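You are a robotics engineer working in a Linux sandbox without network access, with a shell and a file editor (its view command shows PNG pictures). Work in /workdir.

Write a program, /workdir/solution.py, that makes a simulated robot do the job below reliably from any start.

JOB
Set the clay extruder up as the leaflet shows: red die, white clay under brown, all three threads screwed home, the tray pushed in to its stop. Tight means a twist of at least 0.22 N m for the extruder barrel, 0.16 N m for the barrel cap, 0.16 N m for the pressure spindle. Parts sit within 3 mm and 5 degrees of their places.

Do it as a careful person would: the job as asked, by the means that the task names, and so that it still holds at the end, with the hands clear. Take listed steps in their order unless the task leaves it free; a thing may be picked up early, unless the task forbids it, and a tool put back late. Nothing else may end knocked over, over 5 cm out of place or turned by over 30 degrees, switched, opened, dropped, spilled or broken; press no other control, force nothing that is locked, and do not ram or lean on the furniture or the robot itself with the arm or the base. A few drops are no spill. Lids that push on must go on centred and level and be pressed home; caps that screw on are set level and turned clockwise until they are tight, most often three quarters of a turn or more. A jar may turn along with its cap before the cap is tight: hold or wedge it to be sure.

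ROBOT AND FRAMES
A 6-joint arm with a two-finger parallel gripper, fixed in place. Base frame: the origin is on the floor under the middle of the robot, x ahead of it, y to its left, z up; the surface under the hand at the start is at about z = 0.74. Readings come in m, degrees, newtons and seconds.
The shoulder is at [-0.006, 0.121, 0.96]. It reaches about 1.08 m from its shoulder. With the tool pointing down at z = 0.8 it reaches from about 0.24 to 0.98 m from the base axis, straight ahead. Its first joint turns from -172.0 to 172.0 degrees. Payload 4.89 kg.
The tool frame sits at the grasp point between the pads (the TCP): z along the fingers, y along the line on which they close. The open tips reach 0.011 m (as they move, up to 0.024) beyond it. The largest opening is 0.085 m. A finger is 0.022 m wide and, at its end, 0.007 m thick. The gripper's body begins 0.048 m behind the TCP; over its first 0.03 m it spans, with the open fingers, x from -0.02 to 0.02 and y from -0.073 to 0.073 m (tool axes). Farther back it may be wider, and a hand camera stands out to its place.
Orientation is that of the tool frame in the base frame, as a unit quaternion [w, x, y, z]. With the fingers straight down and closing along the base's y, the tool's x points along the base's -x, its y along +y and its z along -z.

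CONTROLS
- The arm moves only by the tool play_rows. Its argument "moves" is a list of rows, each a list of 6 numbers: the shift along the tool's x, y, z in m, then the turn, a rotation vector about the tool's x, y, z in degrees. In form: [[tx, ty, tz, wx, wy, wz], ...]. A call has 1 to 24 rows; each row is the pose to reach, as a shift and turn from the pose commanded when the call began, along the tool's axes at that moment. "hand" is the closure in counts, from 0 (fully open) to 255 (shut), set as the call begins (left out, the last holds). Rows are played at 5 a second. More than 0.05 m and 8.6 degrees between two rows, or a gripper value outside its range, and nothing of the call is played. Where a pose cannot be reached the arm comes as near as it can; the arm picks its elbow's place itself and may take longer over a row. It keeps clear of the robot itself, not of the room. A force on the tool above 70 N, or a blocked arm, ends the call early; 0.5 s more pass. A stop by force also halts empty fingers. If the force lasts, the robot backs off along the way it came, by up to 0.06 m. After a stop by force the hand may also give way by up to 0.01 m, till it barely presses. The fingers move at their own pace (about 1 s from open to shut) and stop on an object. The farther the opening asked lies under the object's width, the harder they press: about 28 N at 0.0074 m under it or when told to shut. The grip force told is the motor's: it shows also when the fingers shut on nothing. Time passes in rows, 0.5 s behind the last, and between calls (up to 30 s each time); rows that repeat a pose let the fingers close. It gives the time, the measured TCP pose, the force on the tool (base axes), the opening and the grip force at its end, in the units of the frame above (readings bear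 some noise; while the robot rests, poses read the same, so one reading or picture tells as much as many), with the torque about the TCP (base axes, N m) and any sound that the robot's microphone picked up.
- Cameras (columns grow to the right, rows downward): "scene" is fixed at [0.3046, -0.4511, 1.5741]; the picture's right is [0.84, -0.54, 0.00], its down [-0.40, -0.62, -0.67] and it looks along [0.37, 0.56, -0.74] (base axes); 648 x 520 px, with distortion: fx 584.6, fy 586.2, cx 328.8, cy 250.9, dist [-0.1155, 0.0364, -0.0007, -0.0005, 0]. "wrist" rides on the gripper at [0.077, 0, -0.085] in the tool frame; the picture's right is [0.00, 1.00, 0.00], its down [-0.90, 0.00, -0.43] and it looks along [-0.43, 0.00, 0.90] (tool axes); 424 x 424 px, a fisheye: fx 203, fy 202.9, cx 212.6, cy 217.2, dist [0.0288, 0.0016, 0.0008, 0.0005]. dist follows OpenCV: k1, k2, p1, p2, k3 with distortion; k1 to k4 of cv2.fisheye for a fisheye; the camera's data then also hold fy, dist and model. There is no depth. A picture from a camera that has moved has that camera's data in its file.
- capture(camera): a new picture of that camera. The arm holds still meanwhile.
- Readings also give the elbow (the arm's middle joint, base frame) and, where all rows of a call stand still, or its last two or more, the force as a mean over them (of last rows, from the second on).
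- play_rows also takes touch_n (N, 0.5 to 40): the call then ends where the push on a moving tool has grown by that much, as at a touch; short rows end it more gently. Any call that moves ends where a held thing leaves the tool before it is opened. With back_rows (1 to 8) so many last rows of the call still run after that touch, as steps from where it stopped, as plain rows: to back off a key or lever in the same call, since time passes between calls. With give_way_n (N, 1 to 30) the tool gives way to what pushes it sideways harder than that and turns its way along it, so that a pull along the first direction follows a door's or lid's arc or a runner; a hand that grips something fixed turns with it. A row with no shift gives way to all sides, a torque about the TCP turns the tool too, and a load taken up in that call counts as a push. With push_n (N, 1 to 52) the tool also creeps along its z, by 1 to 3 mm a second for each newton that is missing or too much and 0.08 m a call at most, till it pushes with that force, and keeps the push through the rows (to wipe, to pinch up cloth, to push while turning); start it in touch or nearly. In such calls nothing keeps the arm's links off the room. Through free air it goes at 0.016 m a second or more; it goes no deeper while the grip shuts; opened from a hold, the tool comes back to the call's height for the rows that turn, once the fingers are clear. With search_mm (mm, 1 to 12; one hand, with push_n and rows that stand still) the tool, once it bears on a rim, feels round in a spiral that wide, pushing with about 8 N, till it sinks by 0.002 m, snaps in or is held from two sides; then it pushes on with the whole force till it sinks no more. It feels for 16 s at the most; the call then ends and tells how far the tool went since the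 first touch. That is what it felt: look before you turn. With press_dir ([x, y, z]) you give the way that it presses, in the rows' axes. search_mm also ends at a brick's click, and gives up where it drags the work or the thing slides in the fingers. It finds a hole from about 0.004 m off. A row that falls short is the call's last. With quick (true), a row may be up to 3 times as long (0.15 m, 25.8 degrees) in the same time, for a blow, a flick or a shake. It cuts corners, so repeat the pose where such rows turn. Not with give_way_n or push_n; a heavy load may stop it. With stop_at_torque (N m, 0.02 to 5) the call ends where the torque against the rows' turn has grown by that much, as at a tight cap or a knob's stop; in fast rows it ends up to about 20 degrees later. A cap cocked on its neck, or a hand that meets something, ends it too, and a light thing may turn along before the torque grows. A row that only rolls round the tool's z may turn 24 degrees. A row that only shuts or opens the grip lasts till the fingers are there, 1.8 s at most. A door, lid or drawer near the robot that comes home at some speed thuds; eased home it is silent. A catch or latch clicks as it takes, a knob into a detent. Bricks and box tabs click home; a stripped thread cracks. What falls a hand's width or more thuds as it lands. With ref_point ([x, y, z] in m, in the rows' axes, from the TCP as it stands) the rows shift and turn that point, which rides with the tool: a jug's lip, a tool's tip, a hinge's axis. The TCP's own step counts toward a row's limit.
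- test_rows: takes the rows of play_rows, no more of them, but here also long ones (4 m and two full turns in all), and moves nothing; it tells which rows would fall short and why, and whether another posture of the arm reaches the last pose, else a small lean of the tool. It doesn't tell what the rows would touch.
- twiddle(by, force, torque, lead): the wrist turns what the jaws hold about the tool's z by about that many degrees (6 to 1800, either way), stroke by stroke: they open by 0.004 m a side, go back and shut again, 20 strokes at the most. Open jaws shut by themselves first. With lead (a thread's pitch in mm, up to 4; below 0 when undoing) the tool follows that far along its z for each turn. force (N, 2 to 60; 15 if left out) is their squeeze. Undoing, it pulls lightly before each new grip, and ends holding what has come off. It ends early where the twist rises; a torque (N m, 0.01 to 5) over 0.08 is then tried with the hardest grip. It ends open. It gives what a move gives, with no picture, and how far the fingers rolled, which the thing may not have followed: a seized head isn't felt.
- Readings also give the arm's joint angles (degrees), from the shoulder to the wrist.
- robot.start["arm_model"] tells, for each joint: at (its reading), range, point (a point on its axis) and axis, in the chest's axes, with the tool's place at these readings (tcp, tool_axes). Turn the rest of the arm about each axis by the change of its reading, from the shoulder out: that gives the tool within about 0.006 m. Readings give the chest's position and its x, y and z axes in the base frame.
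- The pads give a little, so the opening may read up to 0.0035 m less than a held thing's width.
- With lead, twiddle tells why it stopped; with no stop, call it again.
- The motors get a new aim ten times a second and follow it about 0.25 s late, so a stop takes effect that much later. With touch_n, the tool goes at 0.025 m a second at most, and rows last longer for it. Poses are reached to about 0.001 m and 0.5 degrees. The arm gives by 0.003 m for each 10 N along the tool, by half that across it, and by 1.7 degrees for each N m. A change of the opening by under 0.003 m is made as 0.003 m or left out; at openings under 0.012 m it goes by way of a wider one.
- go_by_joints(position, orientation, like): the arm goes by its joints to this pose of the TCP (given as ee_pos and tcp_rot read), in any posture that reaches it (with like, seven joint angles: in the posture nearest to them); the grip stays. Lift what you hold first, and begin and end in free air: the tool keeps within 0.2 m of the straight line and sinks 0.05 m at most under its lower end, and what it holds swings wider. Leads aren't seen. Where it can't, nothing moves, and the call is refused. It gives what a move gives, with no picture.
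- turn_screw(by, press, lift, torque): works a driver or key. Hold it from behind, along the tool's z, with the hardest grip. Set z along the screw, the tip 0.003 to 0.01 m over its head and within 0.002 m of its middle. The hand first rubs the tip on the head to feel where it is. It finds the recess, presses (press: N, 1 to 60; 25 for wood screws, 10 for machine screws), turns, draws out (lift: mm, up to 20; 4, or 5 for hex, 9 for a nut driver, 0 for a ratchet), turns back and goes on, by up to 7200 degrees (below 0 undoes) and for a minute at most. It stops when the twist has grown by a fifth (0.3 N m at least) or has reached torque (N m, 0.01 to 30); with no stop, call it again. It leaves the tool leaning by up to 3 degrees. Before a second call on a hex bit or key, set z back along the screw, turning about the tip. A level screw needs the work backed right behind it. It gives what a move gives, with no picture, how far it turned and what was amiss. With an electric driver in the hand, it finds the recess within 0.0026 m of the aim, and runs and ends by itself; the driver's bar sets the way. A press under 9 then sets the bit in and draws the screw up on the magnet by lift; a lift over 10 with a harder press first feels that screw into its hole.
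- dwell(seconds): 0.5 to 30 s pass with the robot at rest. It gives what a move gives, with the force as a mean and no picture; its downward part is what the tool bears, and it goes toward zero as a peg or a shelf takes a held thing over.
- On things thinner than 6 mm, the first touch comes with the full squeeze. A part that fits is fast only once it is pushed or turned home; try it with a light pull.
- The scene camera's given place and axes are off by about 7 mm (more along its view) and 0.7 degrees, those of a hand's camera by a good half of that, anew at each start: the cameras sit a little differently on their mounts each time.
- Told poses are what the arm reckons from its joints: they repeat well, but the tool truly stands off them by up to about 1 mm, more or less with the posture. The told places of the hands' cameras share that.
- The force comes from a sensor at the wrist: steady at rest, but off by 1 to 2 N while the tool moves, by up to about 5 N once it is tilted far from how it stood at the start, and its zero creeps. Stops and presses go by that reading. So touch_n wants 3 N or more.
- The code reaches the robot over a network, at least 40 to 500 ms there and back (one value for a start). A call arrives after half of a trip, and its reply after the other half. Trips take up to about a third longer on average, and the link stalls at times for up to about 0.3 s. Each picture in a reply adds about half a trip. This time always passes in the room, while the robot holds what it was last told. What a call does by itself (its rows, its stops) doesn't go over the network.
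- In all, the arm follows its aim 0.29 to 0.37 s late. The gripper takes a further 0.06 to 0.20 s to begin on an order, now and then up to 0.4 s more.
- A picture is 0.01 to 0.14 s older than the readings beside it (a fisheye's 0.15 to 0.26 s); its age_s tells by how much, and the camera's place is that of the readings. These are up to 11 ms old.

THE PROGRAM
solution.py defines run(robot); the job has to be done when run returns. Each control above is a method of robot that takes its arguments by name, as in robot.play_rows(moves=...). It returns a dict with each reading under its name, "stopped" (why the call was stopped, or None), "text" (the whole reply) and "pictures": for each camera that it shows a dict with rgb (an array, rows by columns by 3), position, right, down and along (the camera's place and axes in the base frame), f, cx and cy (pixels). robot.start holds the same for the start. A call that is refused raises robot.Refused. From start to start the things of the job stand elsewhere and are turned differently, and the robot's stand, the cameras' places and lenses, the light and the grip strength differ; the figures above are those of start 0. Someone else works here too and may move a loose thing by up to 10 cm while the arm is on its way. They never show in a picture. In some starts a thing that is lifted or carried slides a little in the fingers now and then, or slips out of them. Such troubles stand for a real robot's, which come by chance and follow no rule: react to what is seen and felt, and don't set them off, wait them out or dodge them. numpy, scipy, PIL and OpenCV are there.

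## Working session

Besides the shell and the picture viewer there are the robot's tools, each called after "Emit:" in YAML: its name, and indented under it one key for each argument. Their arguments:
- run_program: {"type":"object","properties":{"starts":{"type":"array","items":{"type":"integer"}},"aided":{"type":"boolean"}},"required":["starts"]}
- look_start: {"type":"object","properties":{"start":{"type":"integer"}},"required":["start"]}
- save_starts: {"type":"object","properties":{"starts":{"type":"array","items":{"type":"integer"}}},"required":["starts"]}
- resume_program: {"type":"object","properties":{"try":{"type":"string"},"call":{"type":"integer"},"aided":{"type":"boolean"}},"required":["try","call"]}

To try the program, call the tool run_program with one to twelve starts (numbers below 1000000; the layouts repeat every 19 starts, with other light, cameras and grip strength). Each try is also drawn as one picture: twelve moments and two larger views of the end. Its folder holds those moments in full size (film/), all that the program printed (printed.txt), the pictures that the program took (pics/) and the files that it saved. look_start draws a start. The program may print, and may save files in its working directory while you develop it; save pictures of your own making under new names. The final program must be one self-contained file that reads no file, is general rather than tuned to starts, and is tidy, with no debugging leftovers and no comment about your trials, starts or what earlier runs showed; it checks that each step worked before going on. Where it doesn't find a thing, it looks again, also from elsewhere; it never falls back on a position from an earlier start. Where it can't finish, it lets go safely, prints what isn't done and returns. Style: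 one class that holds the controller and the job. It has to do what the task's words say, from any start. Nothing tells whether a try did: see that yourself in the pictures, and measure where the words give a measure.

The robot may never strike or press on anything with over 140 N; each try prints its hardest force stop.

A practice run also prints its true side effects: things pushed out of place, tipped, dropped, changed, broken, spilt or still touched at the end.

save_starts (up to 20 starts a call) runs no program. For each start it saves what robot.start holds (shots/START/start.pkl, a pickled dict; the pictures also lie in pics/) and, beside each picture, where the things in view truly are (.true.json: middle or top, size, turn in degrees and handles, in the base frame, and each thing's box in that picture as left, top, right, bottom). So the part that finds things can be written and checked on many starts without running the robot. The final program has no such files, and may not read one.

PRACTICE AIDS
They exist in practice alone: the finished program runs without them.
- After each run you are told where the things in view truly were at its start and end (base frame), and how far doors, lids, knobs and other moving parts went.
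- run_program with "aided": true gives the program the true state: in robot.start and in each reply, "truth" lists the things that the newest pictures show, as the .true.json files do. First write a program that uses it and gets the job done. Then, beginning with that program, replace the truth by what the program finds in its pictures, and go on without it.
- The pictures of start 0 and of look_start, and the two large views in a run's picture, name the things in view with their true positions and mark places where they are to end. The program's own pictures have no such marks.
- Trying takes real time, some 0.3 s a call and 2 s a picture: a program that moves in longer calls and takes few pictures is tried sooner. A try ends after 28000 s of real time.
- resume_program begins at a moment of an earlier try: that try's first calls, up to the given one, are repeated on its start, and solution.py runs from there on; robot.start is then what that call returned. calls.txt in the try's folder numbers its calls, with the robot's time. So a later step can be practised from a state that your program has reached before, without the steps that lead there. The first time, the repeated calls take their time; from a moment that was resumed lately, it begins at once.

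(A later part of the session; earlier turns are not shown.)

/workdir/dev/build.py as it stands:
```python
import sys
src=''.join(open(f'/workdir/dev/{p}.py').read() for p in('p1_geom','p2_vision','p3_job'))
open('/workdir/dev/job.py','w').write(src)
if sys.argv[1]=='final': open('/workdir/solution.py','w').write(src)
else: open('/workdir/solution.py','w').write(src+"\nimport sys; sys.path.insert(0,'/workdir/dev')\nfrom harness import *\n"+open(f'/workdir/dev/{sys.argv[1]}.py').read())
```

```bash
cd /workdir; mv dev/resume.txt tmp/resume_old.txt; python3 dev/build.py final; awk 'length>120' solution.py; python3 -c "import solution"; sed -n 1,460p solution.py
```

```text
"""Sets up the clay extruder in the leaflet's order.

The wrist camera is calibrated on the extruder's stand. Every part is then found by fitting a
simple solid model to the pictures, measured again in the fingers, and put in by touch.
Lengths are in metres (the models' in millimetres), angles in degrees. A pose is a 4 x 4 matrix.
A stance of the hand is [x, y, z, yaw, tilt]: a positive tilt points the fingers toward the yaw.
"""
from contextlib import suppress
from itertools import product
from types import SimpleNamespace as Record

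import cv2
import numpy as np
from scipy.spatial import KDTree
from scipy.spatial.transform import Rotation

UP = np.array([0.0, 0.0, 1.0])


# ---------------------------------------------------------------- geometry

def box(x0, x1, y0, y1, z0, z1):
    return Record(lo=np.array([x0, y0, z0]) / 1000, hi=np.array([x1, y1, z1]) / 1000, radius=0, bore=0, lobes=0)


def tube(diameter, z0, z1, bore=0, lobes=0):
    """lobes: how far six lobes stand out from the mean radius."""
    r = diameter / 2
    return Record(lo=np.array([-r, -r, z0]) / 1000, hi=np.array([r, r, z1]) / 1000,
                  radius=r / 1000, bore=bore / 2000, lobes=lobes / 1000)


def rolled(solids):
    """The solids turned so that their lobes stand where the gaps between them were."""
    return [Record(**{**vars(solid), 'lobes': -solid.lobes}) for solid in solids]


def pose_at(position, yaw=0.0, pitch=0.0):
    """The pose whose z axis leans by the pitch toward the yaw."""
    pose = np.eye(4)
    cy, cp = np.cos(np.radians([yaw, pitch]))
    sy, sp = np.sin(np.radians([yaw, pitch]))
    pose[:3, :3] = [[cy * cp, -sy, cy * sp], [sy * cp, cy, sy * sp], [-sp, 0, cp]]
    pose[:3, 3] = position
    return pose


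def tool_at(stance):
    return pose_at(stance[:3], stance[3], 180 - stance[4])


def nudge(change):
    """The pose given by a shift and a rotation vector."""
    pose = np.eye(4)
    pose[:3, :3] = Rotation.from_rotvec(change[3:6], degrees=True).as_matrix()
    pose[:3, 3] = change[:3]
    return pose


def change_of(pose):
    return np.r_[pose[:3, 3], Rotation.from_matrix(pose[:3, :3]).as_rotvec(degrees=True)]


def into(pose, points):
    return (points - pose[:3, 3]) @ pose[:3, :3]


def out_of(pose, points):
    return points @ pose[:3, :3].T + pose[:3, 3]


def heading(vector):
    return np.degrees(np.arctan2(vector[1], vector[0]))


def toward(yaw):
    return np.array([np.cos(np.radians(yaw)), np.sin(np.radians(yaw)), 0.0])


def lean(pose):
    return np.degrees(np.arccos(np.clip(pose[2, 2], -1, 1)))


def wrapped(angle):
    return (angle + 180) % 360 - 180


def shifted(stance, shift):
    return stance + np.r_[shift, 0, 0]


def backed(stance, way):
    """The stance drawn back along the fingers."""
    return shifted(stance, -way * tool_at(stance)[:3, 2])


def yaw_of(pose):
    return heading(pose[:3, 1]) - 90


def stands(pose):
    return abs(pose[2, 2]) > 0.99


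def lies(pose):
    return abs(pose[2, 2]) < 0.7


def righting(in_hand):
    """The hand's tilt at which a thing that it holds so is upright. A thing held by its ends just lies."""
    return 90 if abs(in_hand[1, 2]) > 0.7 else np.degrees(np.arctan2(-in_hand[0, 2], -in_hand[2, 2]))


def between(stances, step, turn):
    """Evenly spaced stances along a path, without its first."""
    way = []
    for a, b in zip(stances, stances[1:]):
        count = int(np.ceil(max(np.linalg.norm((b - a)[:3]) / step, np.linalg.norm((b - a)[3:]) / turn)))
        way += [a + (b - a) * (i + 1) / count for i in range(count)]
    return way


def filling(solids, gap=0.006):
    """Points that fill the solids."""
    points = []
    for solid in solids:
        axes = [np.linspace(a, b, int((b - a) / gap) + 2) for a, b in zip(solid.lo, solid.hi)]
        grid = np.stack(np.meshgrid(*axes), -1).reshape(-1, 3)
        if solid.radius:
            grid[:, :2] /= np.maximum(np.hypot(grid[:, 0], grid[:, 1]) / solid.radius, 1)[:, None]
        points.append(grid)
    return np.vstack(points)


def distance(solids, points):
    """How far each point lies outside the solids; below zero inside."""
    nearest = np.full(len(points), 1.0)
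    for solid in solids:
        beyond = np.maximum(solid.lo - points, points - solid.hi)
        if solid.radius:
            beyond = np.c_[np.hypot(points[:, 0], points[:, 1]) - solid.radius, beyond[:, 2]]
        outside = np.linalg.norm(np.maximum(beyond, 0), axis=1)
        nearest = np.minimum(nearest, outside + np.minimum(beyond.max(1), 0))
    return nearest


def hidden(solids, points, eye, grow=-1e-4):
    """Which points the solids hide from the eye."""
    ray = eye - points
    ray[np.abs(ray) < 1e-9] = 1e-9
    flat = (ray[:, :2] ** 2).sum(1)
    closest = -(points[:, :2] * ray[:, :2]).sum(1) / flat
    miss = ((points[:, :2] + closest[:, None] * ray[:, :2]) ** 2).sum(1)
    blocked = np.zeros(len(points), bool)
    for solid in solids:
        a, b = (solid.lo - grow - points) / ray, (solid.hi + grow - points) / ray
        enter, leave = np.maximum(np.minimum(a, b).max(1), 0), np.minimum(np.maximum(a, b).min(1), 1)
        if solid.radius:
            half = np.sqrt(np.maximum((solid.radius + grow) ** 2 - miss, 0) / flat)
            enter, leave = np.maximum(enter, closest - half), np.minimum(leave, closest + half)
        if solid.bore:
            half = np.sqrt(np.maximum((solid.bore - grow) ** 2 - miss, 0) / flat)
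            leave = np.where((enter > closest - half) & (leave < closest + half), enter, leave)
        blocked |= leave > enter
    return blocked


def outline(solids, eye, gap):
    """Points on the edges and silhouettes that show from the eye, and the edges' directions."""
    points, directions, lines = [], [], []
    for solid in solids:
        if not solid.radius:
            for k, u, v in product(range(3), (solid.lo, solid.hi), (solid.lo, solid.hi)):
                ends = np.array([solid.lo, solid.hi])
                ends[:, k - 1], ends[:, k - 2] = u[k - 1], v[k - 2]
                lines.append(ends)
            continue
        for radius in {solid.radius, solid.bore} - {0}:
            a = np.linspace(0, 2 * np.pi, max(24, int(2 * np.pi * radius / gap)), endpoint=False)
            ring = np.c_[np.cos(a), np.sin(a), 0 * a] * (radius - solid.lobes * np.cos(6 * a))[:, None]
            along = np.roll(ring, -1, 0) - np.roll(ring, 1, 0)
            ends = np.outer([solid.lo[2], solid.hi[2]], UP)
            points += [ring + end for end in ends]
            directions += [along / np.linalg.norm(along, axis=1)[:, None]] * 2
            if radius == solid.radius < np.hypot(*eye[:2]):
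                bearings = wrapped(heading((eye - ring).T) - heading(eye))
                lines += [ring[bearings.argmin()] + ends, ring[bearings.argmax()] + ends]
    for a, b in lines:
        count = int(np.linalg.norm(b - a) / gap + 0.5)
        points.append(a + np.outer((np.arange(count) + 0.5) / max(count, 1), b - a))
        directions.append(np.tile((b - a) / np.linalg.norm(b - a), (count, 1)))
    points, directions = np.vstack(points), np.vstack(directions)
    shown = ~hidden(solids, points, eye)
    return points[shown], directions[shown]


# ---------------------------------------------------------------- the hand and the kit

LENS = np.array([0.077, 0.0, -0.085])
WRIST = [box(-20, 20, -66, 66, -85, -50), tube(84, -285, -75), box(38, 102, -15, 15, -122, -80),
         box(-58, -38, -16, 16, -132, -88)]


def tip_reach(opening):
    """How far the finger tips reach beyond the TCP: they swing forward as they close."""
    return np.sqrt(0.057 ** 2 - (opening / 2 - 0.006) ** 2) - 0.033


def fingers(opening):
    half, tip = opening * 500, tip_reach(opening) * 1000
    solids = []
    for side in (-1, 1):
        for x, inner, outer, z0, z1 in ((11, half, half + 7, tip - 38, tip),
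                                        (7.5, half + 7, half + 15, tip - 40, tip - 13),
                                        (13, half + 2, half + 27, tip - 52, tip - 38),
                                        (19, half + 2, half + 31, -70, tip - 47)):
            solids.append(box(-x, x, *sorted((side * inner, side * outer)), z0, z1))
    return solids


def hold(width, x=0, z=0, turn=0, firm=True):
    """A width that the fingers can take, its place and turn on the thing, and whether the thing can be stood up so."""
    return Record(width=width / 1000, point=np.array([x, 0, z]) / 1000, turn=turn, firm=firm)


def thing(solids, colour, rests, length=0, from_above=(), from_aside=(), upturned=()):
    """rests: the (pitch, height of the middle) at which it can lie; length: along its axis;
    from_above, from_aside, upturned: its holds when it stands, lies or is upside down, the best first."""
    if from_above and not from_aside:
        from_aside = [hold(1000 * from_above[0].width, z=z) for z in (0, 7, -7)] + [hold(length, turn=90, firm=False)]
    return Record(solids=solids, points=filling(solids), colour=colour, length=length / 1000,
                  round=bool(solids[0].radius and not solids[0].lobes), from_above=from_above,
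                  from_aside=from_aside, upturned=upturned, rests=[(pitch, z / 1000) for pitch, z in rests])


TRAY, DIE, BARREL, WHITE, BROWN = 'catch tray', 'red die', 'extruder barrel', 'white clay', 'brown clay'
PISTON, CAP, SPINDLE, STAND, BLOCK = 'brass piston', 'barrel cap', 'pressure spindle', 'stand', 'screw block'
FINISH = 'last check'
KIT = {
    STAND: thing([box(-40, 40, -49, 49, 4, 60.2), box(-80, 50, -65, 65, 0, 4), tube(40, 60.2, 71.8, 36),
                  tube(36, 60.2, 68, 25.5)], 'green', [(0, 0)]),
    BLOCK: thing([box(-32, 32, -32, 32, -18, 17.5), tube(14, 17.4, 17.6)], 'wood', [(0, 18)], 36),
    TRAY: thing([box(-32, 62, -28, 28, -15, -12.7), box(-32, 62, -28, -25.4, -12.7, -3.2),
                 box(-32, 62, 25.4, 28, -12.7, -3.2), box(59.4, 62, -25.4, 25.4, -12.7, -3.2),
                 box(-38, -32, -28, 28, -15, 13.5)], 'white', [(0, 15)], 30,
                [hold(56, z=-12), hold(6, x=-35, turn=90)]),
    DIE: thing([tube(34, -3.6, 3.6)], 'red', [(0, 22.5), (0, 4.5)], 9, [hold(34, z=-1.5)]),
    BARREL: thing([tube(35.8, -32.2, 49.5, 29), tube(50.8, -49.4, -32.2, 41)], 'metal', [(95, 22), (0, 50)], 100,
                  [hold(36, z=20)], [hold(36, z=5), hold(36, z=32, firm=False), hold(36, z=-16, firm=False)]),
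    WHITE: thing([tube(25.2, -12.5, 12.5)], 'white', [(0, 14.5), (90, 12.5)], 29, [hold(25, z=-3.5)]),
    BROWN: thing([tube(25.2, -12.5, 12.5)], 'brown', [(0, 14.5), (90, 12.5)], 29, [hold(25, z=-3.5)]),
    PISTON: thing([tube(27, -7.3, 7.3)], 'brass', [(0, 8.5), (90, 13.5)], 17, [hold(27, z=-1.5)]),
    CAP: thing([tube(46.3, -9, 8.7, 13)], 'black', [(0, 10), (90, 23.5)], 20, [hold(47, z=-7)],
               upturned=[hold(47, z=7)]),
    SPINDLE: thing([tube(40.6, 18.3, 33.1, lobes=2.4), tube(15.7, 7.7, 18.3), tube(11.5, -27.7, 7.7),
                    tube(7.5, -34, -27.7)], 'orange', [(90, 21), (90, 23), (72, 15), (180, 34)], 68,
                   [hold(43, z=15)], [hold(43, z=25.7), hold(12, z=-6, firm=False), hold(12, z=-17, firm=False)],
                   [hold(43, z=31), hold(12, z=-4)]),
}
HANDLE_TOP = filling([box(-36, -34, -24, 24, 13, 13)])

# The parts in the leaflet's order, with the heights of their middles in the finished extruder.
HOME = {TRAY: 0.020, DIE: 0.073, BARREL: 0.113, WHITE: 0.092, BROWN: 0.121, PISTON: 0.144, CAP: 0.161, SPINDLE: 0.1865}
# How far each thread goes in, and the twist that it is given: well over what counts as tight.
THREADS = {BARREL: (0.006, 0.33), CAP: (0.006, 0.26), SPINDLE: (0.012, 0.24)}
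PITCH = 0.002
IN_BLOCK = 0.024 * UP
MOUTH = HOME[BARREL] + KIT[BARREL].length / 2
# Along the stand: its plate's middle; the tray's centre of mass before the rails, where it is let go, at its stop.
PLATE, TRAY_BEFORE, TRAY_DOWN, TRAY_HOME = -0.015, -0.126, -0.074, -0.023
TRAY_LANE = [box(-166, -40, -32, 32, 0, 70), box(-140, -40, -44, 44, 0, 70), box(-146, -40, -60, 60, 42, 70)]


# ---------------------------------------------------------------- pictures

CONTRAST = np.array([[0.3, 0.5, 0.2], [1.2, -1.2, 0.0], [-0.5, -0.5, 1.0]], np.float32)

# A tint is the logarithm of the brightness, of red over green and of green over blue.
TINT = np.array([[1 / 3, 1 / 3, 1 / 3], [1, -1, 0], [0, 1, -1]], np.float32)
COLOURS = {
    'table': ((-0.1, 0.0, 0.0), (0.5, 0.1, 0.13)),
    'metal': ((0.2, 0.01, -0.02), (0.95, 0.14, 0.17)),
    'white': ((0.7, 0.03, 0.04), (0.47, 0.12, 0.15)),
    'black': ((-1.6, 0.0, -0.02), (1.05, 0.25, 0.28)),
    'green': ((-0.55, -0.22, 0.16), (0.8, 0.15, 0.18)),
    'wood': ((0.2, 0.16, 0.22), (0.7, 0.11, 0.14)),
    'red': ((-0.35, 0.85, 0.1), (0.9, 0.38, 0.22)),
    'brown': ((-0.4, 0.54, 0.36), (0.75, 0.2, 0.19)),
    'orange': ((-0.5, 0.8, 0.72), (0.9, 0.28, 0.38)),
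    'brass': ((-0.3, 0.26, 0.98), (1.3, 0.22, 0.6)),
}


def project(view, points):
    local = into(view.pose, points)
    off_axis = np.hypot(local[..., 0], local[..., 1]) + 1e-12
    angle = np.arctan2(off_axis, local[..., 2])
    scale = angle * np.polyval([*view.dist[3::-1], 1], angle ** 2) / off_axis
    return local[..., :2] * scale[..., None] * view.focal + view.centre


def sample(image, pixels, how=cv2.INTER_LINEAR):
    flat = pixels.reshape(-1, 2).astype(np.float32)
    padded = np.vstack([flat, np.zeros((512 - len(flat) % 512, 2), np.float32)]).reshape(-1, 512, 2)
    values = cv2.remap(image, padded, None, how, borderMode=cv2.BORDER_REPLICATE)
    return values.reshape((-1,) + image.shape[2:])[:len(flat)].reshape(pixels.shape[:-1] + image.shape[2:])


def shows(view, points, others=()):
    """Which points lie in the picture, hidden neither by the hand nor by other things."""
    eye = view.pose[:3, 3]
    shown = np.linalg.norm(project(view, points) - view.centre, axis=1) < 0.465 * min(view.image.shape[:2])
    shown &= ~hidden(view.hand, into(view.tool, points), into(view.tool, eye), 0.0015)
    for name, pose in others:
        shown &= ~hidden(KIT[name].solids, into(pose, points), into(pose, eye))
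    return shown


def edge_marks(view, solids, pose, gap, others=()):
    """The model's edge points that the view shows: in the model, in the picture, their normals there."""
    points, directions = outline(solids, into(pose, view.pose[:3, 3]), gap)
    shown = shows(view, out_of(pose, points), others)
    points, directions = points[shown], directions[shown]
    pixels = project(view, out_of(pose, points))
    along = (project(view, out_of(pose, points + 1e-4 * directions)) - pixels) * gap / 1e-4
    spacing = np.linalg.norm(along, axis=1) + 1e-9
    return Record(points=points, pixels=pixels, normals=along[:, ::-1] * (1, -1) / spacing[:, None],
                  weights=np.minimum(spacing / 2.5, 1))


def nearest_edges(view, marks, span):
    """For each mark, how far along its normal the picture has an edge that runs its way, and the contrast."""
    steps = np.arange(-span - 1.5, span + 1.51, 0.5)
    normals = marks.normals[:, None, None]
    pixels = (marks.pixels[:, None, None] + steps[:, None, None] * normals
              + np.array([[-1], [0], [1]]) * normals[..., ::-1] * (1, -1))
    strips = sample(view.image, pixels, cv2.INTER_CUBIC)
    slopes = np.linalg.norm((strips[:, 4:] - strips[:, :-4]).mean(2), axis=2)
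    askew = np.linalg.norm(strips[:, 3:-3, 2] - strips[:, 3:-3, 0], axis=2)
    before, here, after, steps = slopes[:, :-2], slopes[:, 1:-1], slopes[:, 2:], steps[3:-3]
    merit = np.sqrt(here) * (here >= before) * (here > after) * (askew < 0.7 * here) * np.exp(-(steps / span) ** 2)
    best = np.arange(len(merit)), merit.argmax(1)
    bend = np.minimum(before[best] - 2 * here[best] + after[best], -1e-6)
    found = merit[best] > 0
    return found * (steps[best[1]] + 0.25 * (before[best] - after[best]) / bend), found * here[best]


def fit(views, solids, place, freedom, spans=(5, 4, 3, 2, 2, 1.5, 1.5), gap=0.0015, others=()):
    """Fits a model's edges to the views. place(x) gives the model's pose for the unknowns x, which
    start at zero and are expected within the freedom. support is the share of edges borne out."""
    freedom = np.array(freedom, float)
    x = np.zeros(len(freedom))
    for span in spans:
        pose = place(x * freedom)
        marks = [edge_marks(view, solids, pose, gap, others) for view in views]
        offsets, contrasts = np.hstack([nearest_edges(view, m, span) for view, m in zip(views, marks)])
        spacing = np.concatenate([m.weights for m in marks])
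        weights = spacing * np.clip((contrasts - 0.04) / 0.15, 0, 1)
        slopes = []
        for change in np.eye(len(x)) * 1e-3:
            moved = place((x + change) * freedom)
            slopes.append(np.concatenate([((project(view, out_of(moved, m.points)) - m.pixels) * m.normals).sum(1)
                                          for view, m in zip(views, marks)]) / 1e-3)
        slopes, step = np.array(slopes), np.zeros(len(x))
        for _ in range(8):
            errors = offsets - step @ slopes
            trust = 4 * weights / (1 + (errors / (0.3 * span)) ** 2) ** 2
            step = np.linalg.solve(slopes * trust @ slopes.T + np.eye(len(x)), slopes @ (trust * offsets) - x)
        x += step
    borne_out = spacing @ ((np.abs(errors) < 1) & (contrasts > 0.06))
    return Record(x=x * freedom, pose=place(x * freedom), support=borne_out / max(spacing.sum(), 10))


def make_view(picture, tool, opening, mount):
    """A wrist picture with its colours taken relative to the grey of the table."""
    rgb = np.asarray(picture['rgb'], np.float32)
    pixels = rgb[:len(rgb) * 2 // 3].reshape(-1, 3)
    grey = pixels[(pixels.mean(1) > 35) & (np.ptp(pixels, axis=1) < 0.3 * pixels.mean(1))]
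    rgb = rgb / np.float32(np.percentile(grey, 45, axis=0) if len(grey) else 100)
    told = pose_at(picture['position'])
    told[:3, :3] = Rotation.from_matrix(np.c_[picture['right'], picture['down'], picture['along']]).as_matrix()
    return Record(image=rgb @ CONTRAST.T, tint=np.log(cv2.blur(rgb, (2, 2)) * 0.95 + 0.05) @ TINT.T,
                  told=told, pose=told @ nudge(mount), tool=tool, hand=fingers(opening) + WRIST[:2],
                  dist=np.array(picture['dist'], float), focal=np.array([picture['f'], picture['fy']]),
                  centre=np.array([picture['cx'], picture['cy']]))


def likeness(tints, colour):
    middle, spread = COLOURS[colour]
    return np.exp(-0.5 * (((tints - middle) / spread) ** 2).sum(-1) ** 2)


def colour_at(views, points, colour, others=()):
    """How well the colour shows at the points."""
    tints = np.vstack([sample(view.tint, project(view, points[shows(view, points, others)])) for view in views])
    return likeness(tints, colour).sum() / max(len(tints), 1)


def sheen(views, points):
    """How far the brightness at the points departs from an even slope, as it does on curved metal."""
    departures = [0]
    for view in views:
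        pixels = project(view, points[shows(view, points)])
        bright, slope = sample(cv2.blur(view.tint[..., 0], (3, 3)), pixels), np.c_[pixels, np.ones(len(pixels))]
        departures += list(bright - slope @ np.linalg.lstsq(slope, bright, rcond=None)[0])
    return np.median(np.abs(departures))


def colour_match(views, name, pose, others=()):
    """How well the thing's colour shows on its main body, and not round about it."""
    kit, middle = KIT[name], (KIT[name].solids[0].lo + KIT[name].solids[0].hi) / 2
    body = filling(kit.solids[:1], 0.004) - middle
    inside = out_of(pose, middle + 0.8 * body)
    match = colour_at(views, inside, kit.colour, others)
    if kit.colour == 'metal':
        return match * min(sheen(views, inside) / 0.06, 1) ** 2
    if name == TRAY:
        match *= 0.4 + 0.6 * colour_at(views, out_of(pose, HANDLE_TOP), kit.colour, others)
    around = []
    for view in views:
        eye, near = into(pose, view.pose[:3, 3]), middle + 1.6 * body
        beside = near[~hidden(kit.solids, 2 * near - eye, eye, 0.002)]
        around.append(colour_at([view], out_of(pose, beside), kit.colour, others))
    return match * (1 - np.mean(around))


def examine(views, name, guess, others=(), fewest=2, settled=False):
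    """Fits a resting thing's pose to the nearest views that show it; score says how well it agrees.
    A settled thing keeps the height and pitch of the guess."""
    mark = out_of(guess, HANDLE_TOP.mean(0) * (name == TRAY))
    views = sorted((view for view in views if shows(view, mark[None], others)[0]),
                   key=lambda view: np.linalg.norm(view.pose[:3, 3] - guess[:3, 3]))[:4]
    if len(views) < fewest:
        return Record(pose=guess, score=0.0)
    kit, lying, free, yaw = KIT[name], not stands(guess), not settled, yaw_of(guess)
    freedom = [0.005, 0.005, 0.003 * free, 3 * lying * free, 5 * (lying or not kit.round)]
    shapes = [kit.solids, rolled(kit.solids)] if lying and name == SPINDLE else [kit.solids]
    fits = [fit(views, shape, lambda x: pose_at(guess[:3, 3] + x[:3], yaw + x[4], lean(guess) + x[3]), freedom,
                gap=0.002, others=others) for shape in shapes]
    found = max(fits, key=lambda each: each.support)
    resting = np.exp(-(found.x[2] / (0.04 if name == STAND else 0.009)) ** 4 - (found.x[3] / 16) ** 4)
    colour = colour_match(views, name, found.pose, others)
    return Record(pose=found.pose, score=found.support * resting * colour ** 0.7)


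def table_shows_in(view, cap):
    """How much lighter the cap's hole shows at the level of its foot than the cap does. Seen at a slant,
    the hole is there only if the cap is upside down."""
    hole, body = (sample(view.tint, project(view, cap[:3, 3] + filling([tube(size, -8, -8)], 0.002)))[:, 0]
                  for size in (4, 34))
    return np.median(hole) - np.median(body)


def best_of(findings):
    return max(findings, key=lambda found: found.score, default=Record(pose=None, score=0.0))


def level_grid(area, level, cell):
    return np.dstack(np.meshgrid(np.arange(*area[0], cell), np.arange(*area[1], cell), level, indexing='ij'))
```

```bash
cd /workdir; sed -n 461,900p solution.py
```

```text
def summed(layer, offsets, weights):
    """For each cell of a map, the weighted sum of the cells at these offsets from it."""
    cells = np.round(offsets[:, :2]).astype(int)
    kernel = np.zeros(2 * np.abs(cells).max(0) + 1, np.float32)
    np.add.at(kernel, tuple((cells + np.abs(cells).max(0)).T), weights)
    return cv2.filter2D(layer, -1, kernel, borderType=cv2.BORDER_CONSTANT)


def overhead(views, grid, colour):
    """Maps over a level grid, mostly from the steepest views: the colour's likeness, and the
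    strength and direction of edges (as the cosine and sine of twice their angle)."""
    maps, total = 0, 1e-9
    for view in views:
        pixels, ray = project(view, grid), view.pose[:3, 3] - grid
        shown = shows(view, grid[::4, ::4].reshape(-1, 3)).reshape(grid[::4, ::4].shape[:2])
        shown = cv2.resize(cv2.erode(np.float32(shown), np.ones((3, 3))), grid.shape[1::-1])
        weight = (shown * (ray[..., 2] / np.linalg.norm(ray, axis=2)) ** 12)[..., None]
        dx, dy = np.gradient(cv2.GaussianBlur(sample(view.image, pixels), (0, 0), 0.6), axis=(0, 1))
        edges = np.dstack([(dy * dy - dx * dx).sum(2), (-2 * dx * dy).sum(2)])
        edges /= (dx * dx + dy * dy).sum(2)[..., None] + 0.04 ** 2
        maps = maps + weight * np.dstack([likeness(sample(view.tint, pixels), colour), edges])
        total = total + weight
    return cv2.GaussianBlur(np.float32(maps / total), (0, 0), 0.8)


def proposals(views, name, area, pitch, height, taken):
    """The likeliest poses of a thing that rests at this pitch and height, away from the taken points."""
    kit, cell, tipped = KIT[name], 0.0025, pose_at([0, 0, 0], 0, pitch)
    body, scores = filling(kit.solids[:1], cell), []
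    top = out_of(tipped, body)[:, 2].max()
    grid = level_grid(area, height + stands(tipped) * max(0.6 * top, top - 0.005), cell)
    free = KDTree(taken[:, :2]).query(grid[..., :2], distance_upper_bound=0.006)[0] > 0.006
    maps = overhead(views, grid, kit.colour) * free[..., None]
    yaws = [0] if kit.round and stands(tipped) else range(0, 360, 8)
    points, directions = outline(kit.solids, into(tipped, 5 * UP), cell / 2)
    if stands(tipped):
        near_top = out_of(tipped, points)[:, 2] > top - 0.07
        points, directions = points[near_top], directions[near_top]
        body = body[np.hypot(body[:, 0], body[:, 1]) >= kit.solids[0].bore]
    elif kit.round and pitch > 70:
        shading = body[np.linspace(0, len(body) - 1, len(points)).astype(int)]
        points, directions = np.vstack([points, shading]), np.vstack([directions, 0 * shading + UP])
    for yaw in yaws:
        pose = pose_at([0, 0, 0], yaw, pitch)
        x, y, _ = out_of(pose, directions).T
        rim, inside = out_of(pose, points) / cell, out_of(pose, body) / cell
        edges = summed(maps[..., 1], rim, x * x - y * y) + summed(maps[..., 2], rim, 2 * x * y)
        colour = summed(maps[..., 0], inside, 1 / len(body))
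        scores.append(free * colour * np.maximum(edges, 0) / (x * x + y * y).sum())
    scores, found = np.array(scores), []
    for _ in range(4 if len(yaws) == 1 else 12):
        turn, i, j = np.unravel_index(scores.argmax(), scores.shape)
        if scores[turn, i, j] > 0.02:
            found.append(Record(pose=pose_at([*grid[i, j, :2], height], yaws[turn], pitch), score=scores[turn, i, j]))
        alike = np.abs(wrapped(np.array(yaws) - yaws[turn])) < 25
        scores[alike, max(i - 4, 0):i + 5, max(j - 4, 0):j + 5] = 0
    return found


def refine(views, name, guess, others=()):
    """Fits from the guess and again from round about it, as a fit may cling to the wrong edges."""
    best = examine(views, name, guess, others)
    changes = np.diag((0.005, 0.006, 6))[:2 if KIT[name].round and stands(guess) else 3]
    changes = [*changes, *-changes]
    for scale in (1.8, 1):
        middle, yaw = np.r_[best.pose[:2, 3], guess[2, 3]], yaw_of(best.pose)
        for along, across, turn in scale * np.array(changes):
            other = pose_at(middle + along * toward(yaw) + across * toward(yaw + 90), yaw + turn, lean(guess))
            best = best_of([best, examine(views, name, other, others)])
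    return best


def search(views, name, area, table, others=(), paper=np.zeros((0, 3)), askew=False):
    """The best fitting pose of a thing that rests in the area, on the table or else anyhow, with its score."""
    rests = KIT[name].rests
    if askew:
        rests = product(range(0, max(max(rests)[0], 90) + 1, 30), np.arange(0.015, 0.2, 0.015))
    taken = np.vstack([paper] + [out_of(pose, filling(KIT[other].solids[:1 if other == STAND else None]))
                                 for other, pose in others if not askew])
    proposed = [each for pitch, height in rests for each in proposals(views, name, area, pitch, table + height, taken)]
    guesses = [each.pose for each in sorted(proposed, key=lambda each: -each.score)[:100]]
    if name == TRAY:
        guesses += [guess @ pose_at([0.024, 0, 0], 180) for guess in guesses]
    guesses.sort(key=lambda guess: -examine(views, name, guess, others).score)
    return best_of(refine(views, name, guess, others) for guess in guesses[:2])


def readings(views, layers, points):
    """What each view's layer shows at the points; nan where it doesn't show them."""
    return np.array([np.where(shows(view, points), sample(layer, project(view, points)), np.nan)
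                     for view, layer in zip(views, layers)])


def leaflets(views, area, table):
    """Points on the leaflets, which slope up and away from long, bright edges on the table."""
    cell, points = 0.005, [np.zeros((0, 3))]
    grid = level_grid(area, table, cell)
    bright = readings(views, [view.tint[..., 0] for view in views], grid.reshape(-1, 3)).reshape(-1, *grid.shape[:2])
    steps = np.clip(np.pad(bright[:, 4:] - bright[:, :-4], ((0, 0), (3, 1), (0, 0))), -0.1, 0.4)
    evidence = np.nansum(steps - 0.15, 0) / np.maximum(np.isfinite(steps).sum(0), 1)
    yaws, along = np.arange(-20, 21), np.arange(-0.21, 0.211, cell)
    scores = np.array([summed(evidence, np.outer(along, toward(yaw + 90)) / cell, 1 / len(along)) for yaw in yaws])
    while scores.max() > 0.07:
        turn, i, j = np.unravel_index(scores.argmax(), scores.shape)
        face = pose_at(grid[i, j] - 0.008 * toward(yaws[turn]), yaws[turn], 20)
        points.append(out_of(face, filling([box(0, 0, -230, 230, 0, 285)], 0.012)))
        scores[:, :, max(j - len(along), 0):j + len(along)] = 0
    return np.unique(np.vstack(points), axis=0)


def low_things(views, area, table):
    """Points that may belong to things on the table: no view shows bare table behind them."""
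    bare = []
    for view in views:
        bright = np.uint8(np.clip(view.tint[..., 0] * 80 + 128, 0, 255))
        bare.append(likeness(view.tint, 'table') * (bright < cv2.medianBlur(bright, 61) + 18.0))
    points, found = level_grid(area, table, 0.005).reshape(-1, 3), []
    for rise in (0.008, 0.01, 0.012, 0.015, 0.02):
        points = points + rise * UP
        seen = readings(views, [np.float32(layer) for layer in bare], points)
        points = points[(np.isfinite(seen).sum(0) > 1) & ~(seen > 0.35).any(0)]
        found.append(points)
    return np.vstack(found)


# ---------------------------------------------------------------- the controller and the job

class ExtruderJob:
    """Raises RuntimeError wherever a step goes wrong; the step is then tried anew."""

    def __init__(self, robot):
        self.robot = robot
        self.now = robot.start
        self.aim = self.tool()
        self.table = 0.74
        self.mount = np.zeros(6)
        self.places = {}
        self.paper = self.clutter = np.zeros((0, 3))
        self.done = []
        self.last_seen = {}
        self.handled = set()
        self.missed = []
        self.held = None
        self.held_width = 0.0
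        self.in_hand = np.eye(4)
        model = robot.start['arm_model']
        joints = np.array(model['point'])
        side = toward(model['at'][0] + 90)
        in_plane = joints - np.outer((joints - joints[0]) @ side, side)
        on_tool = np.array(model['tcp']) - joints[5]
        along_tool = on_tool @ model['axis'][6]
        self.arm = Record(base=joints[0] + robot.start['chest position'], offset=(joints[5] - joints[0]) @ side,
                          upper=np.linalg.norm(in_plane[3] - in_plane[1]),
                          fore=np.linalg.norm(in_plane[4] - in_plane[3]),
                          wrist=np.sqrt(on_tool @ on_tool - along_tool ** 2), tool=along_tool)

    # ------------------------------------------------------------ moving

    def tool(self):
        pose = pose_at(self.now['ee_pos'])
        pose[:3, :3] = Rotation.from_quat(np.roll(self.now['tcp_rot'], -1)).as_matrix()
        return pose

    def stance(self):
        """The stance that the arm is aiming at."""
        aim, joints = self.aim, self.now['joint angles']
        roughly = joints[0] - joints[6]
        yaw = roughly + wrapped(yaw_of(aim) - roughly)
        return np.r_[aim[:3, 3], yaw, np.degrees(np.arctan2(aim[:3, 2] @ toward(yaw), -aim[2, 2]))]

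    def play(self, rows, **options):
        """Plays rows and keeps track of the aim, about which the measured poses scatter."""
        self.now = self.robot.play_rows(moves=[[float(value) for value in row] for row in rows], **options)
        self.aim = self.aim @ nudge(rows[-1])
        error = change_of(np.linalg.inv(self.aim) @ self.tool())
        followed = not self.now['stopped'] and np.linalg.norm(error[:3]) < 0.0015 and np.linalg.norm(error[3:]) < 1
        self.aim = self.aim @ nudge(error * (0.25 * np.any(rows) if followed else 1))
        if self.held:
            self.last_seen[self.held] = self.aim[:3, 3]
        if self.held and self.now['grip_width'] < self.held_width - 0.006:
            name, self.held = self.held, None
            raise RuntimeError(f'the {name} slipped out of the fingers')

    def move(self, *stances, step=0.04, **options):
        """Goes along straight lines. Tells whether it got there; only an awaited touch may stop it."""
        askew = change_of(np.linalg.inv(self.aim) @ tool_at(self.stance()))
        if np.linalg.norm(askew[3:]) > 1:
            self.play(np.linspace(0 * askew, askew, 12)[1:])
        way = between([self.stance(), *stances], step, 7.5)
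        for first in range(0, len(way), 23):
            rows = [change_of(np.linalg.inv(self.aim) @ tool_at(stance)) for stance in way[first:first + 23]]
            self.play(rows + rows[-1:], **options)
            if self.now['stopped'] and 'touch_n' in options:
                return False
            if self.now['stopped'] or 'out of reach' in self.now['text']:
                raise RuntimeError(f"the arm stopped short ({self.now['stopped'] or 'out of reach'})")
        return True

    def feel(self, stance, force=4):
        """Creeps toward a stance until it touches something."""
        self.move(stance, step=0.002, touch_n=force)

    def open_to(self, opening):
        self.held = None
        self.play([np.zeros(6)] * 2, hand=int(np.clip(round((0.085 - opening) * 3000), 0, 255)))

    def capture(self):
        picture = self.robot.capture(camera='wrist')['pictures']['wrist']
        return make_view(picture, self.tool(), self.now['grip_width'], self.mount)

    # ------------------------------------------------------------ keeping clear

    def posture(self, stance):
        """The arm's links from the elbow to the tool's axis, or None where it doesn't reach easily."""
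        arm, tool = self.arm, tool_at(stance)
        wrist = tool[:3, 3] - arm.tool * tool[:3, 2] - arm.base
        if np.hypot(*wrist[:2]) < 0.22:
            return None
        swing = heading(wrist) - np.degrees(np.arcsin(arm.offset / np.hypot(*wrist[:2])))
        out, side = toward(swing), toward(swing + 90)
        link = np.cross(tool[:3, 2], side)
        if not -0.8 < tool[:3, 2] @ side < 0.94:
            return None
        link /= np.linalg.norm(link)
        knuckle = wrist - arm.wrist * link
        fore_end = knuckle - arm.offset * side
        cosine = (fore_end @ fore_end - arm.upper ** 2 - arm.fore ** 2) / (2 * arm.upper * arm.fore)
        bend = np.arccos(np.clip(cosine, -1, 1))
        rise = (np.arctan2(fore_end @ out, fore_end[2])
                - np.arctan2(arm.fore * np.sin(bend), arm.upper + arm.fore * np.cos(bend)))
        flex = np.degrees(rise + bend + np.arctan2(link[2], link @ out))
        roll = np.degrees(np.arctan2(-tool[:3, 0] @ np.cross(tool[:3, 2], link), -tool[:3, 0] @ link))
        roll = swing - stance[3] + wrapped(roll - swing + stance[3])
        if not (14 < np.degrees(bend) < 160 and 0 < flex < 250 and abs(roll) < 172):
            return None
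        elbow = arm.upper * (np.sin(rise) * out + np.cos(rise) * UP)
        return arm.base + np.array([elbow, fore_end, knuckle, wrist])

    def others(self, *apart_from):
        return [(name, pose) for name, pose in self.places.items() if name not in apart_from]

    def obstacles(self, *apart_from):
        things = [out_of(pose, KIT[name].points) for name, pose in self.others(*apart_from)]
        return np.vstack([self.paper, self.clutter] + things)

    def clearance(self, stance, opening, obstacles, load=None):
        """The least gap between the robot, with its load, and the obstacles; -1 out of reach."""
        links = self.posture(stance)
        if links is None:
            return -1.0
        tool = tool_at(stance)
        local = into(tool, obstacles)
        near = local[(np.abs(local - (0.02, 0, -0.1)) < (0.14, 0.12, 0.23)).all(1)]
        corners = out_of(tool, np.array([c for solid in WRIST for c in product(*zip(solid.lo, solid.hi))]))
        gaps = [0.03, corners[:, 2].min() - self.table, links[:, 2].min() - 0.06 - self.table,
                distance(fingers(opening) + WRIST, near).min(initial=1)]
        if load:
            gaps.append(distance(KIT[load[0]].solids, into(load[1], near)).min(initial=1))
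        high = obstacles[obstacles[:, 2] > links[:, 2].min() - 0.09]
        for a, b in zip(links, links[1:]):
            share = np.clip((high - a) @ (b - a) / ((b - a) @ (b - a)), 0, 1)
            gaps.append(np.linalg.norm(high - a - np.outer(share, b - a), axis=1).min(initial=1) - 0.06)
        return min(gaps)

    def load(self):
        return (self.held, self.in_hand) if self.held else None

    def ways(self, start, goal):
        """Ways between two stances at several heights, straight and roundabout."""
        for rise, back in product(np.arange(0, 0.3, 0.03), (0, 0.07)):
            height = min(start[2], goal[2]) + rise
            first, last = (shifted(s, max(height - s[2], 0) * UP - back * toward(heading(s))) for s in (start, goal))
            middle, across = (first + last) / 2, toward(heading(last - first) + 90)
            yield [first, last]
            yield [first, shifted(middle, -0.2 * toward(heading(middle))) * (1, 1, 1, 1, 0), last]
            for aside in (0.06, -0.06, 0.12, -0.12, 0.2, -0.2) if self.held else ():
                yield [first, shifted(middle, aside * across), last]

    def travel(self, goal):
        """Goes to a stance in free air by a short, clear way that takes a load round things rather than over them."""
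        start, obstacles, opening = self.stance(), self.obstacles(), self.now['grip_width']
        ends = min(self.clearance(stance, opening, obstacles, self.load()) for stance in (start, goal))
        carried = out_of(self.in_hand, KIT[self.held].points) if self.held else np.array([[0, 0, 0.03]])
        below, spread = KDTree(obstacles[:, :2]), 0.6 * np.ptp(carried, axis=0).max()

        def free(path, margin):
            return all(self.clearance(stance, opening, obstacles, self.load()) > margin
                       and out_of(tool_at(stance), carried)[:, 2].min() - self.table > margin
                       for stance in between(path, 0.015, 6))

        def cost(way):
            steps = np.array(between([start, *way, goal], 0.005, 360)).reshape(-1, 5)
            return len(steps) + 4 * (below.query(steps[:, :2])[0] < spread).sum()

        if np.linalg.norm((goal - start)[:3]) < 0.12 and free([start, goal], min(0.015, max(ends - 0.002, 0.006))):
            return self.move(goal)
        for margin, way in product((0.02, 0.008), sorted(self.ways(start, goal), key=cost)):
            ramp = min(max(ends, -0.003) - 0.003, margin)
            if free(way, margin) and free([start, way[0]], ramp) and free([way[-1], goal], ramp):
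                return self.move(*way, goal)
        raise RuntimeError('no clear way for the arm')

    def viewpoint(self, target, reach, yaw, tilt=0, lead=8):
        """The stance from which the camera sees the target at this reach, lead degrees off the tool's z."""
        axes = tool_at([0, 0, 0, yaw, tilt])[:3, :3]
        ray = np.array([-np.sin(np.radians(lead)), 0, np.cos(np.radians(lead))])
        return np.r_[target - axes @ (reach * ray + LENS), yaw, tilt]

    # ------------------------------------------------------------ looking

    def on_stand(self, height, x=0.0):
        return out_of(self.places[STAND], np.array([x, 0, height]))

    def around_stand(self, x0, x1, y0, y1):
        return self.places[STAND][:2, 3:] + [[x0, x1], [y0, y1]]

    def look(self, target, reach, yaw, tilt=0, lead=0):
        """Takes a picture of the target from this viewpoint, or from the likest one that is free."""
        obstacles = self.obstacles()
        ways = ((yaw, tilt), (heading(target), 0), (heading(target), 25))
        for (yaw, tilt), farther, aside in product(ways, (0, 0.03, 0.06, 0.1), (0, 10, 20)):
            stance = self.viewpoint(target, reach + farther, yaw, tilt, lead + aside)
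            if self.clearance(stance, self.now['grip_width'], obstacles) > 0.02:
                self.travel(stance)
                return self.capture()
        raise RuntimeError('no free place to look from')

    def spot_stand(self):
        """Finds the stand's plate and the leaflets roughly, from high up. Gives the views."""
        views, high = [], self.table + 0.34
        self.move(np.r_[self.stance()[:2], high, 0, 0])
        for x, y in ((0.55, -0.1), (0.55, 0.15), (0.5, 0.4), (0.7, 0), (0.5, -0.4)):
            self.move(np.array([x, y, high, 0, 0]))
            views.append(self.capture())
            found = search(views, STAND, ((0.3, 0.95), (-0.5, 0.5)), self.table)
            if found.score > 0.4:
                break
        if found.score < 0.2:
            raise RuntimeError('the stand is not in sight')
        self.places = {STAND: pose_at([*found.pose[:2, 3], self.table], yaw_of(found.pose))}
        self.paper = leaflets(views, self.around_stand(0.08, 0.4, -0.9, 0.9), self.table)
        return views

    def find_stand(self):
        """Fits the stand and the camera's mount together, whichever way the square plate is turned."""
        views, plate = self.spot_stand(), self.on_stand(0, PLATE)
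        close = [self.look(plate + 0.06 * UP, *where, lead=8) for where in (
            (0.18, 0, 30), (0.18, 70, 15), (0.18, 135, 0), (0.23, 70, -15),
            (0.23, -70, -15), (0.18, -140, 0), (0.18, -70, 15), (0.18, 0, 0))]
        wide = self.overlook(0)

        def place(x):
            for view in views + close + wide:
                view.pose = view.told @ nudge(x[4:])
            return pose_at(plate + x[:3], yaw + x[3]) @ pose_at([-PLATE, 0, 0])

        freedom = [0.01, 0.01, 0.002, 5] + [0.004, 0.004, 0.008, 0.4, 0.4, 0.4]
        for yaw in yaw_of(self.places[STAND]) + np.array([0, 90, -90, 180]):
            found = fit(close + wide, KIT[STAND].solids, place, freedom,
                        spans=(12, 10, 8, 6, 5, 4, 3, 3, 2, 2, 1.5, 1.5), gap=0.0025)
            if found.support > 0.55:
                break
        else:
            raise RuntimeError('the stand does not show clearly')
        self.places[STAND], self.table, self.mount = found.pose, found.pose[2, 3], found.x[4:]
        views += close[-1:] + wide
        self.paper = leaflets(views, self.around_stand(0.08, 0.4, -0.9, 0.9), self.table)
        self.done = [STAND]
        self.take_stock(views, 0)

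    def overlook(self, wider):
        """Pictures of the table round the stand."""
        self.open_to(0.085)
        spots = np.array([(-0.19, -0.02), (-0.19, -0.27), (0.06, -0.27), (0.06, -0.02), (0.06, 0.24), (-0.19, 0.24)])
        spots = self.on_stand(0)[:2] + spots * (1, 1 + 4 * wider) - (wider, 0)
        return [self.look(np.array([max(x, 0.3), y, self.table]), 0.3 + wider / 4, 0) for x, y in spots]

    def note(self, name, pose):
        """Keeps a thing's pose, and drops the clutter that stood for it or for the top of the die's board."""
        self.places[name], self.last_seen[name] = pose, pose[:3, 3]
        gaps = KDTree(out_of(pose, KIT[name].points)[:, :2]).query(self.clutter[:, :2])[0]
        over_board = (self.clutter[:, 2] > self.table + 0.01) & (name == DIE and pose[2, 3] > self.table + 0.018)
        self.clutter = self.clutter[gaps > np.where(over_board, 0.045, 0.015)]

    def likely_poses(self, name):
        """Where a thing last was, and where else but on the table it may have come to stand."""
        poses = [self.places[name]] if name in self.places else []
        if name == SPINDLE and BLOCK in self.places:
            poses.append(self.places[BLOCK] @ pose_at(IN_BLOCK))
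        if name == self.to_do()[0] and (name == DIE or name in THREADS):
            poses.append(pose_at(self.on_stand(HOME[name] + THREADS.get(name, (0,))[0] / 2)))
        return poses + [pose @ pose_at([0, 0, 0], 30) for pose in poses if name == SPINDLE and stands(pose)]

    def settled(self, name, pose, views):
        """The pose set to the thing's height and pitch of rest, unless it may lie on the stand."""
        kit = KIT[name]
        footprint = into(self.places[STAND], out_of(pose, kit.points)) * (1, 1, 0)
        rests = [pose_at([*pose[:2, 3], self.table + height], yaw_of(pose), pitch) for pitch, height in kit.rests
                 if abs(lean(pose) - pitch) < 8 and abs(self.table + height - pose[2, 3]) < 0.007]
        if not rests or distance(KIT[STAND].solids, footprint).min() <= 0:
            return pose
        return best_of(examine(views, name, rest, self.others(name), settled=True) for rest in rests).pose

    def find(self, name, views, area):
        """Looks for a thing at its likely poses, then all over the area, and notes it if it is
        surely there. Gives the best finding in any case."""
        others, guesses = self.others(name), self.likely_poses(name)
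        self.places.pop(name, None)
        likely = best_of([])
        for guess in guesses:
            if likely.score < 0.5:
                likely = best_of([likely, refine(views, name, guess, others)])
        elsewhere = search(views, name, area, self.table, others, self.paper) if likely.score < 0.5 else likely
        found = likely if likely.score > 0.25 and elsewhere.score < 0.33 else best_of([likely, elsewhere])
        if found.score > (0.25 if found is likely else 0.33):
            self.note(name, self.settled(name, found.pose, views))
        return found

    def inspect(self, name, point):
        """Looks for a thing from close by."""
        views = [self.look(point, 0.17, 0, 0, lead) for lead in (0, 28)]
        self.find(name, views, point[:2, None] + (-0.13, 0.13))

    def take_stock(self, views, wider):
        """Finds the loose parts and what else lies about, and has a closer look where it is in doubt."""
        self.clutter = low_things(views, self.around_stand(-0.3, 0.25, -0.5, 0.6), self.table)
        for name in self.done:
            self.note(name, self.places[name])
        area = self.around_stand(-0.3 - wider, 0.3, -0.46 - wider, 0.44 + wider)
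        loose = (BLOCK, TRAY, DIE, WHITE, BROWN, PISTON, CAP, SPINDLE, BARREL)
        findings = {name: self.find(name, views, area) for name in loose if name not in self.done}
        for name, found in findings.items():
            if name not in self.places and found.score > 0.1:
                with suppress(RuntimeError):
                    self.inspect(name, found.pose[:3, 3])

    def seek_fallen(self, name):
        """Looks from all round at the place where a part last was: it may lie askew, or on something."""
        spot, others = np.r_[self.last_seen[name][:2], self.table + 0.06], self.others(name)
```

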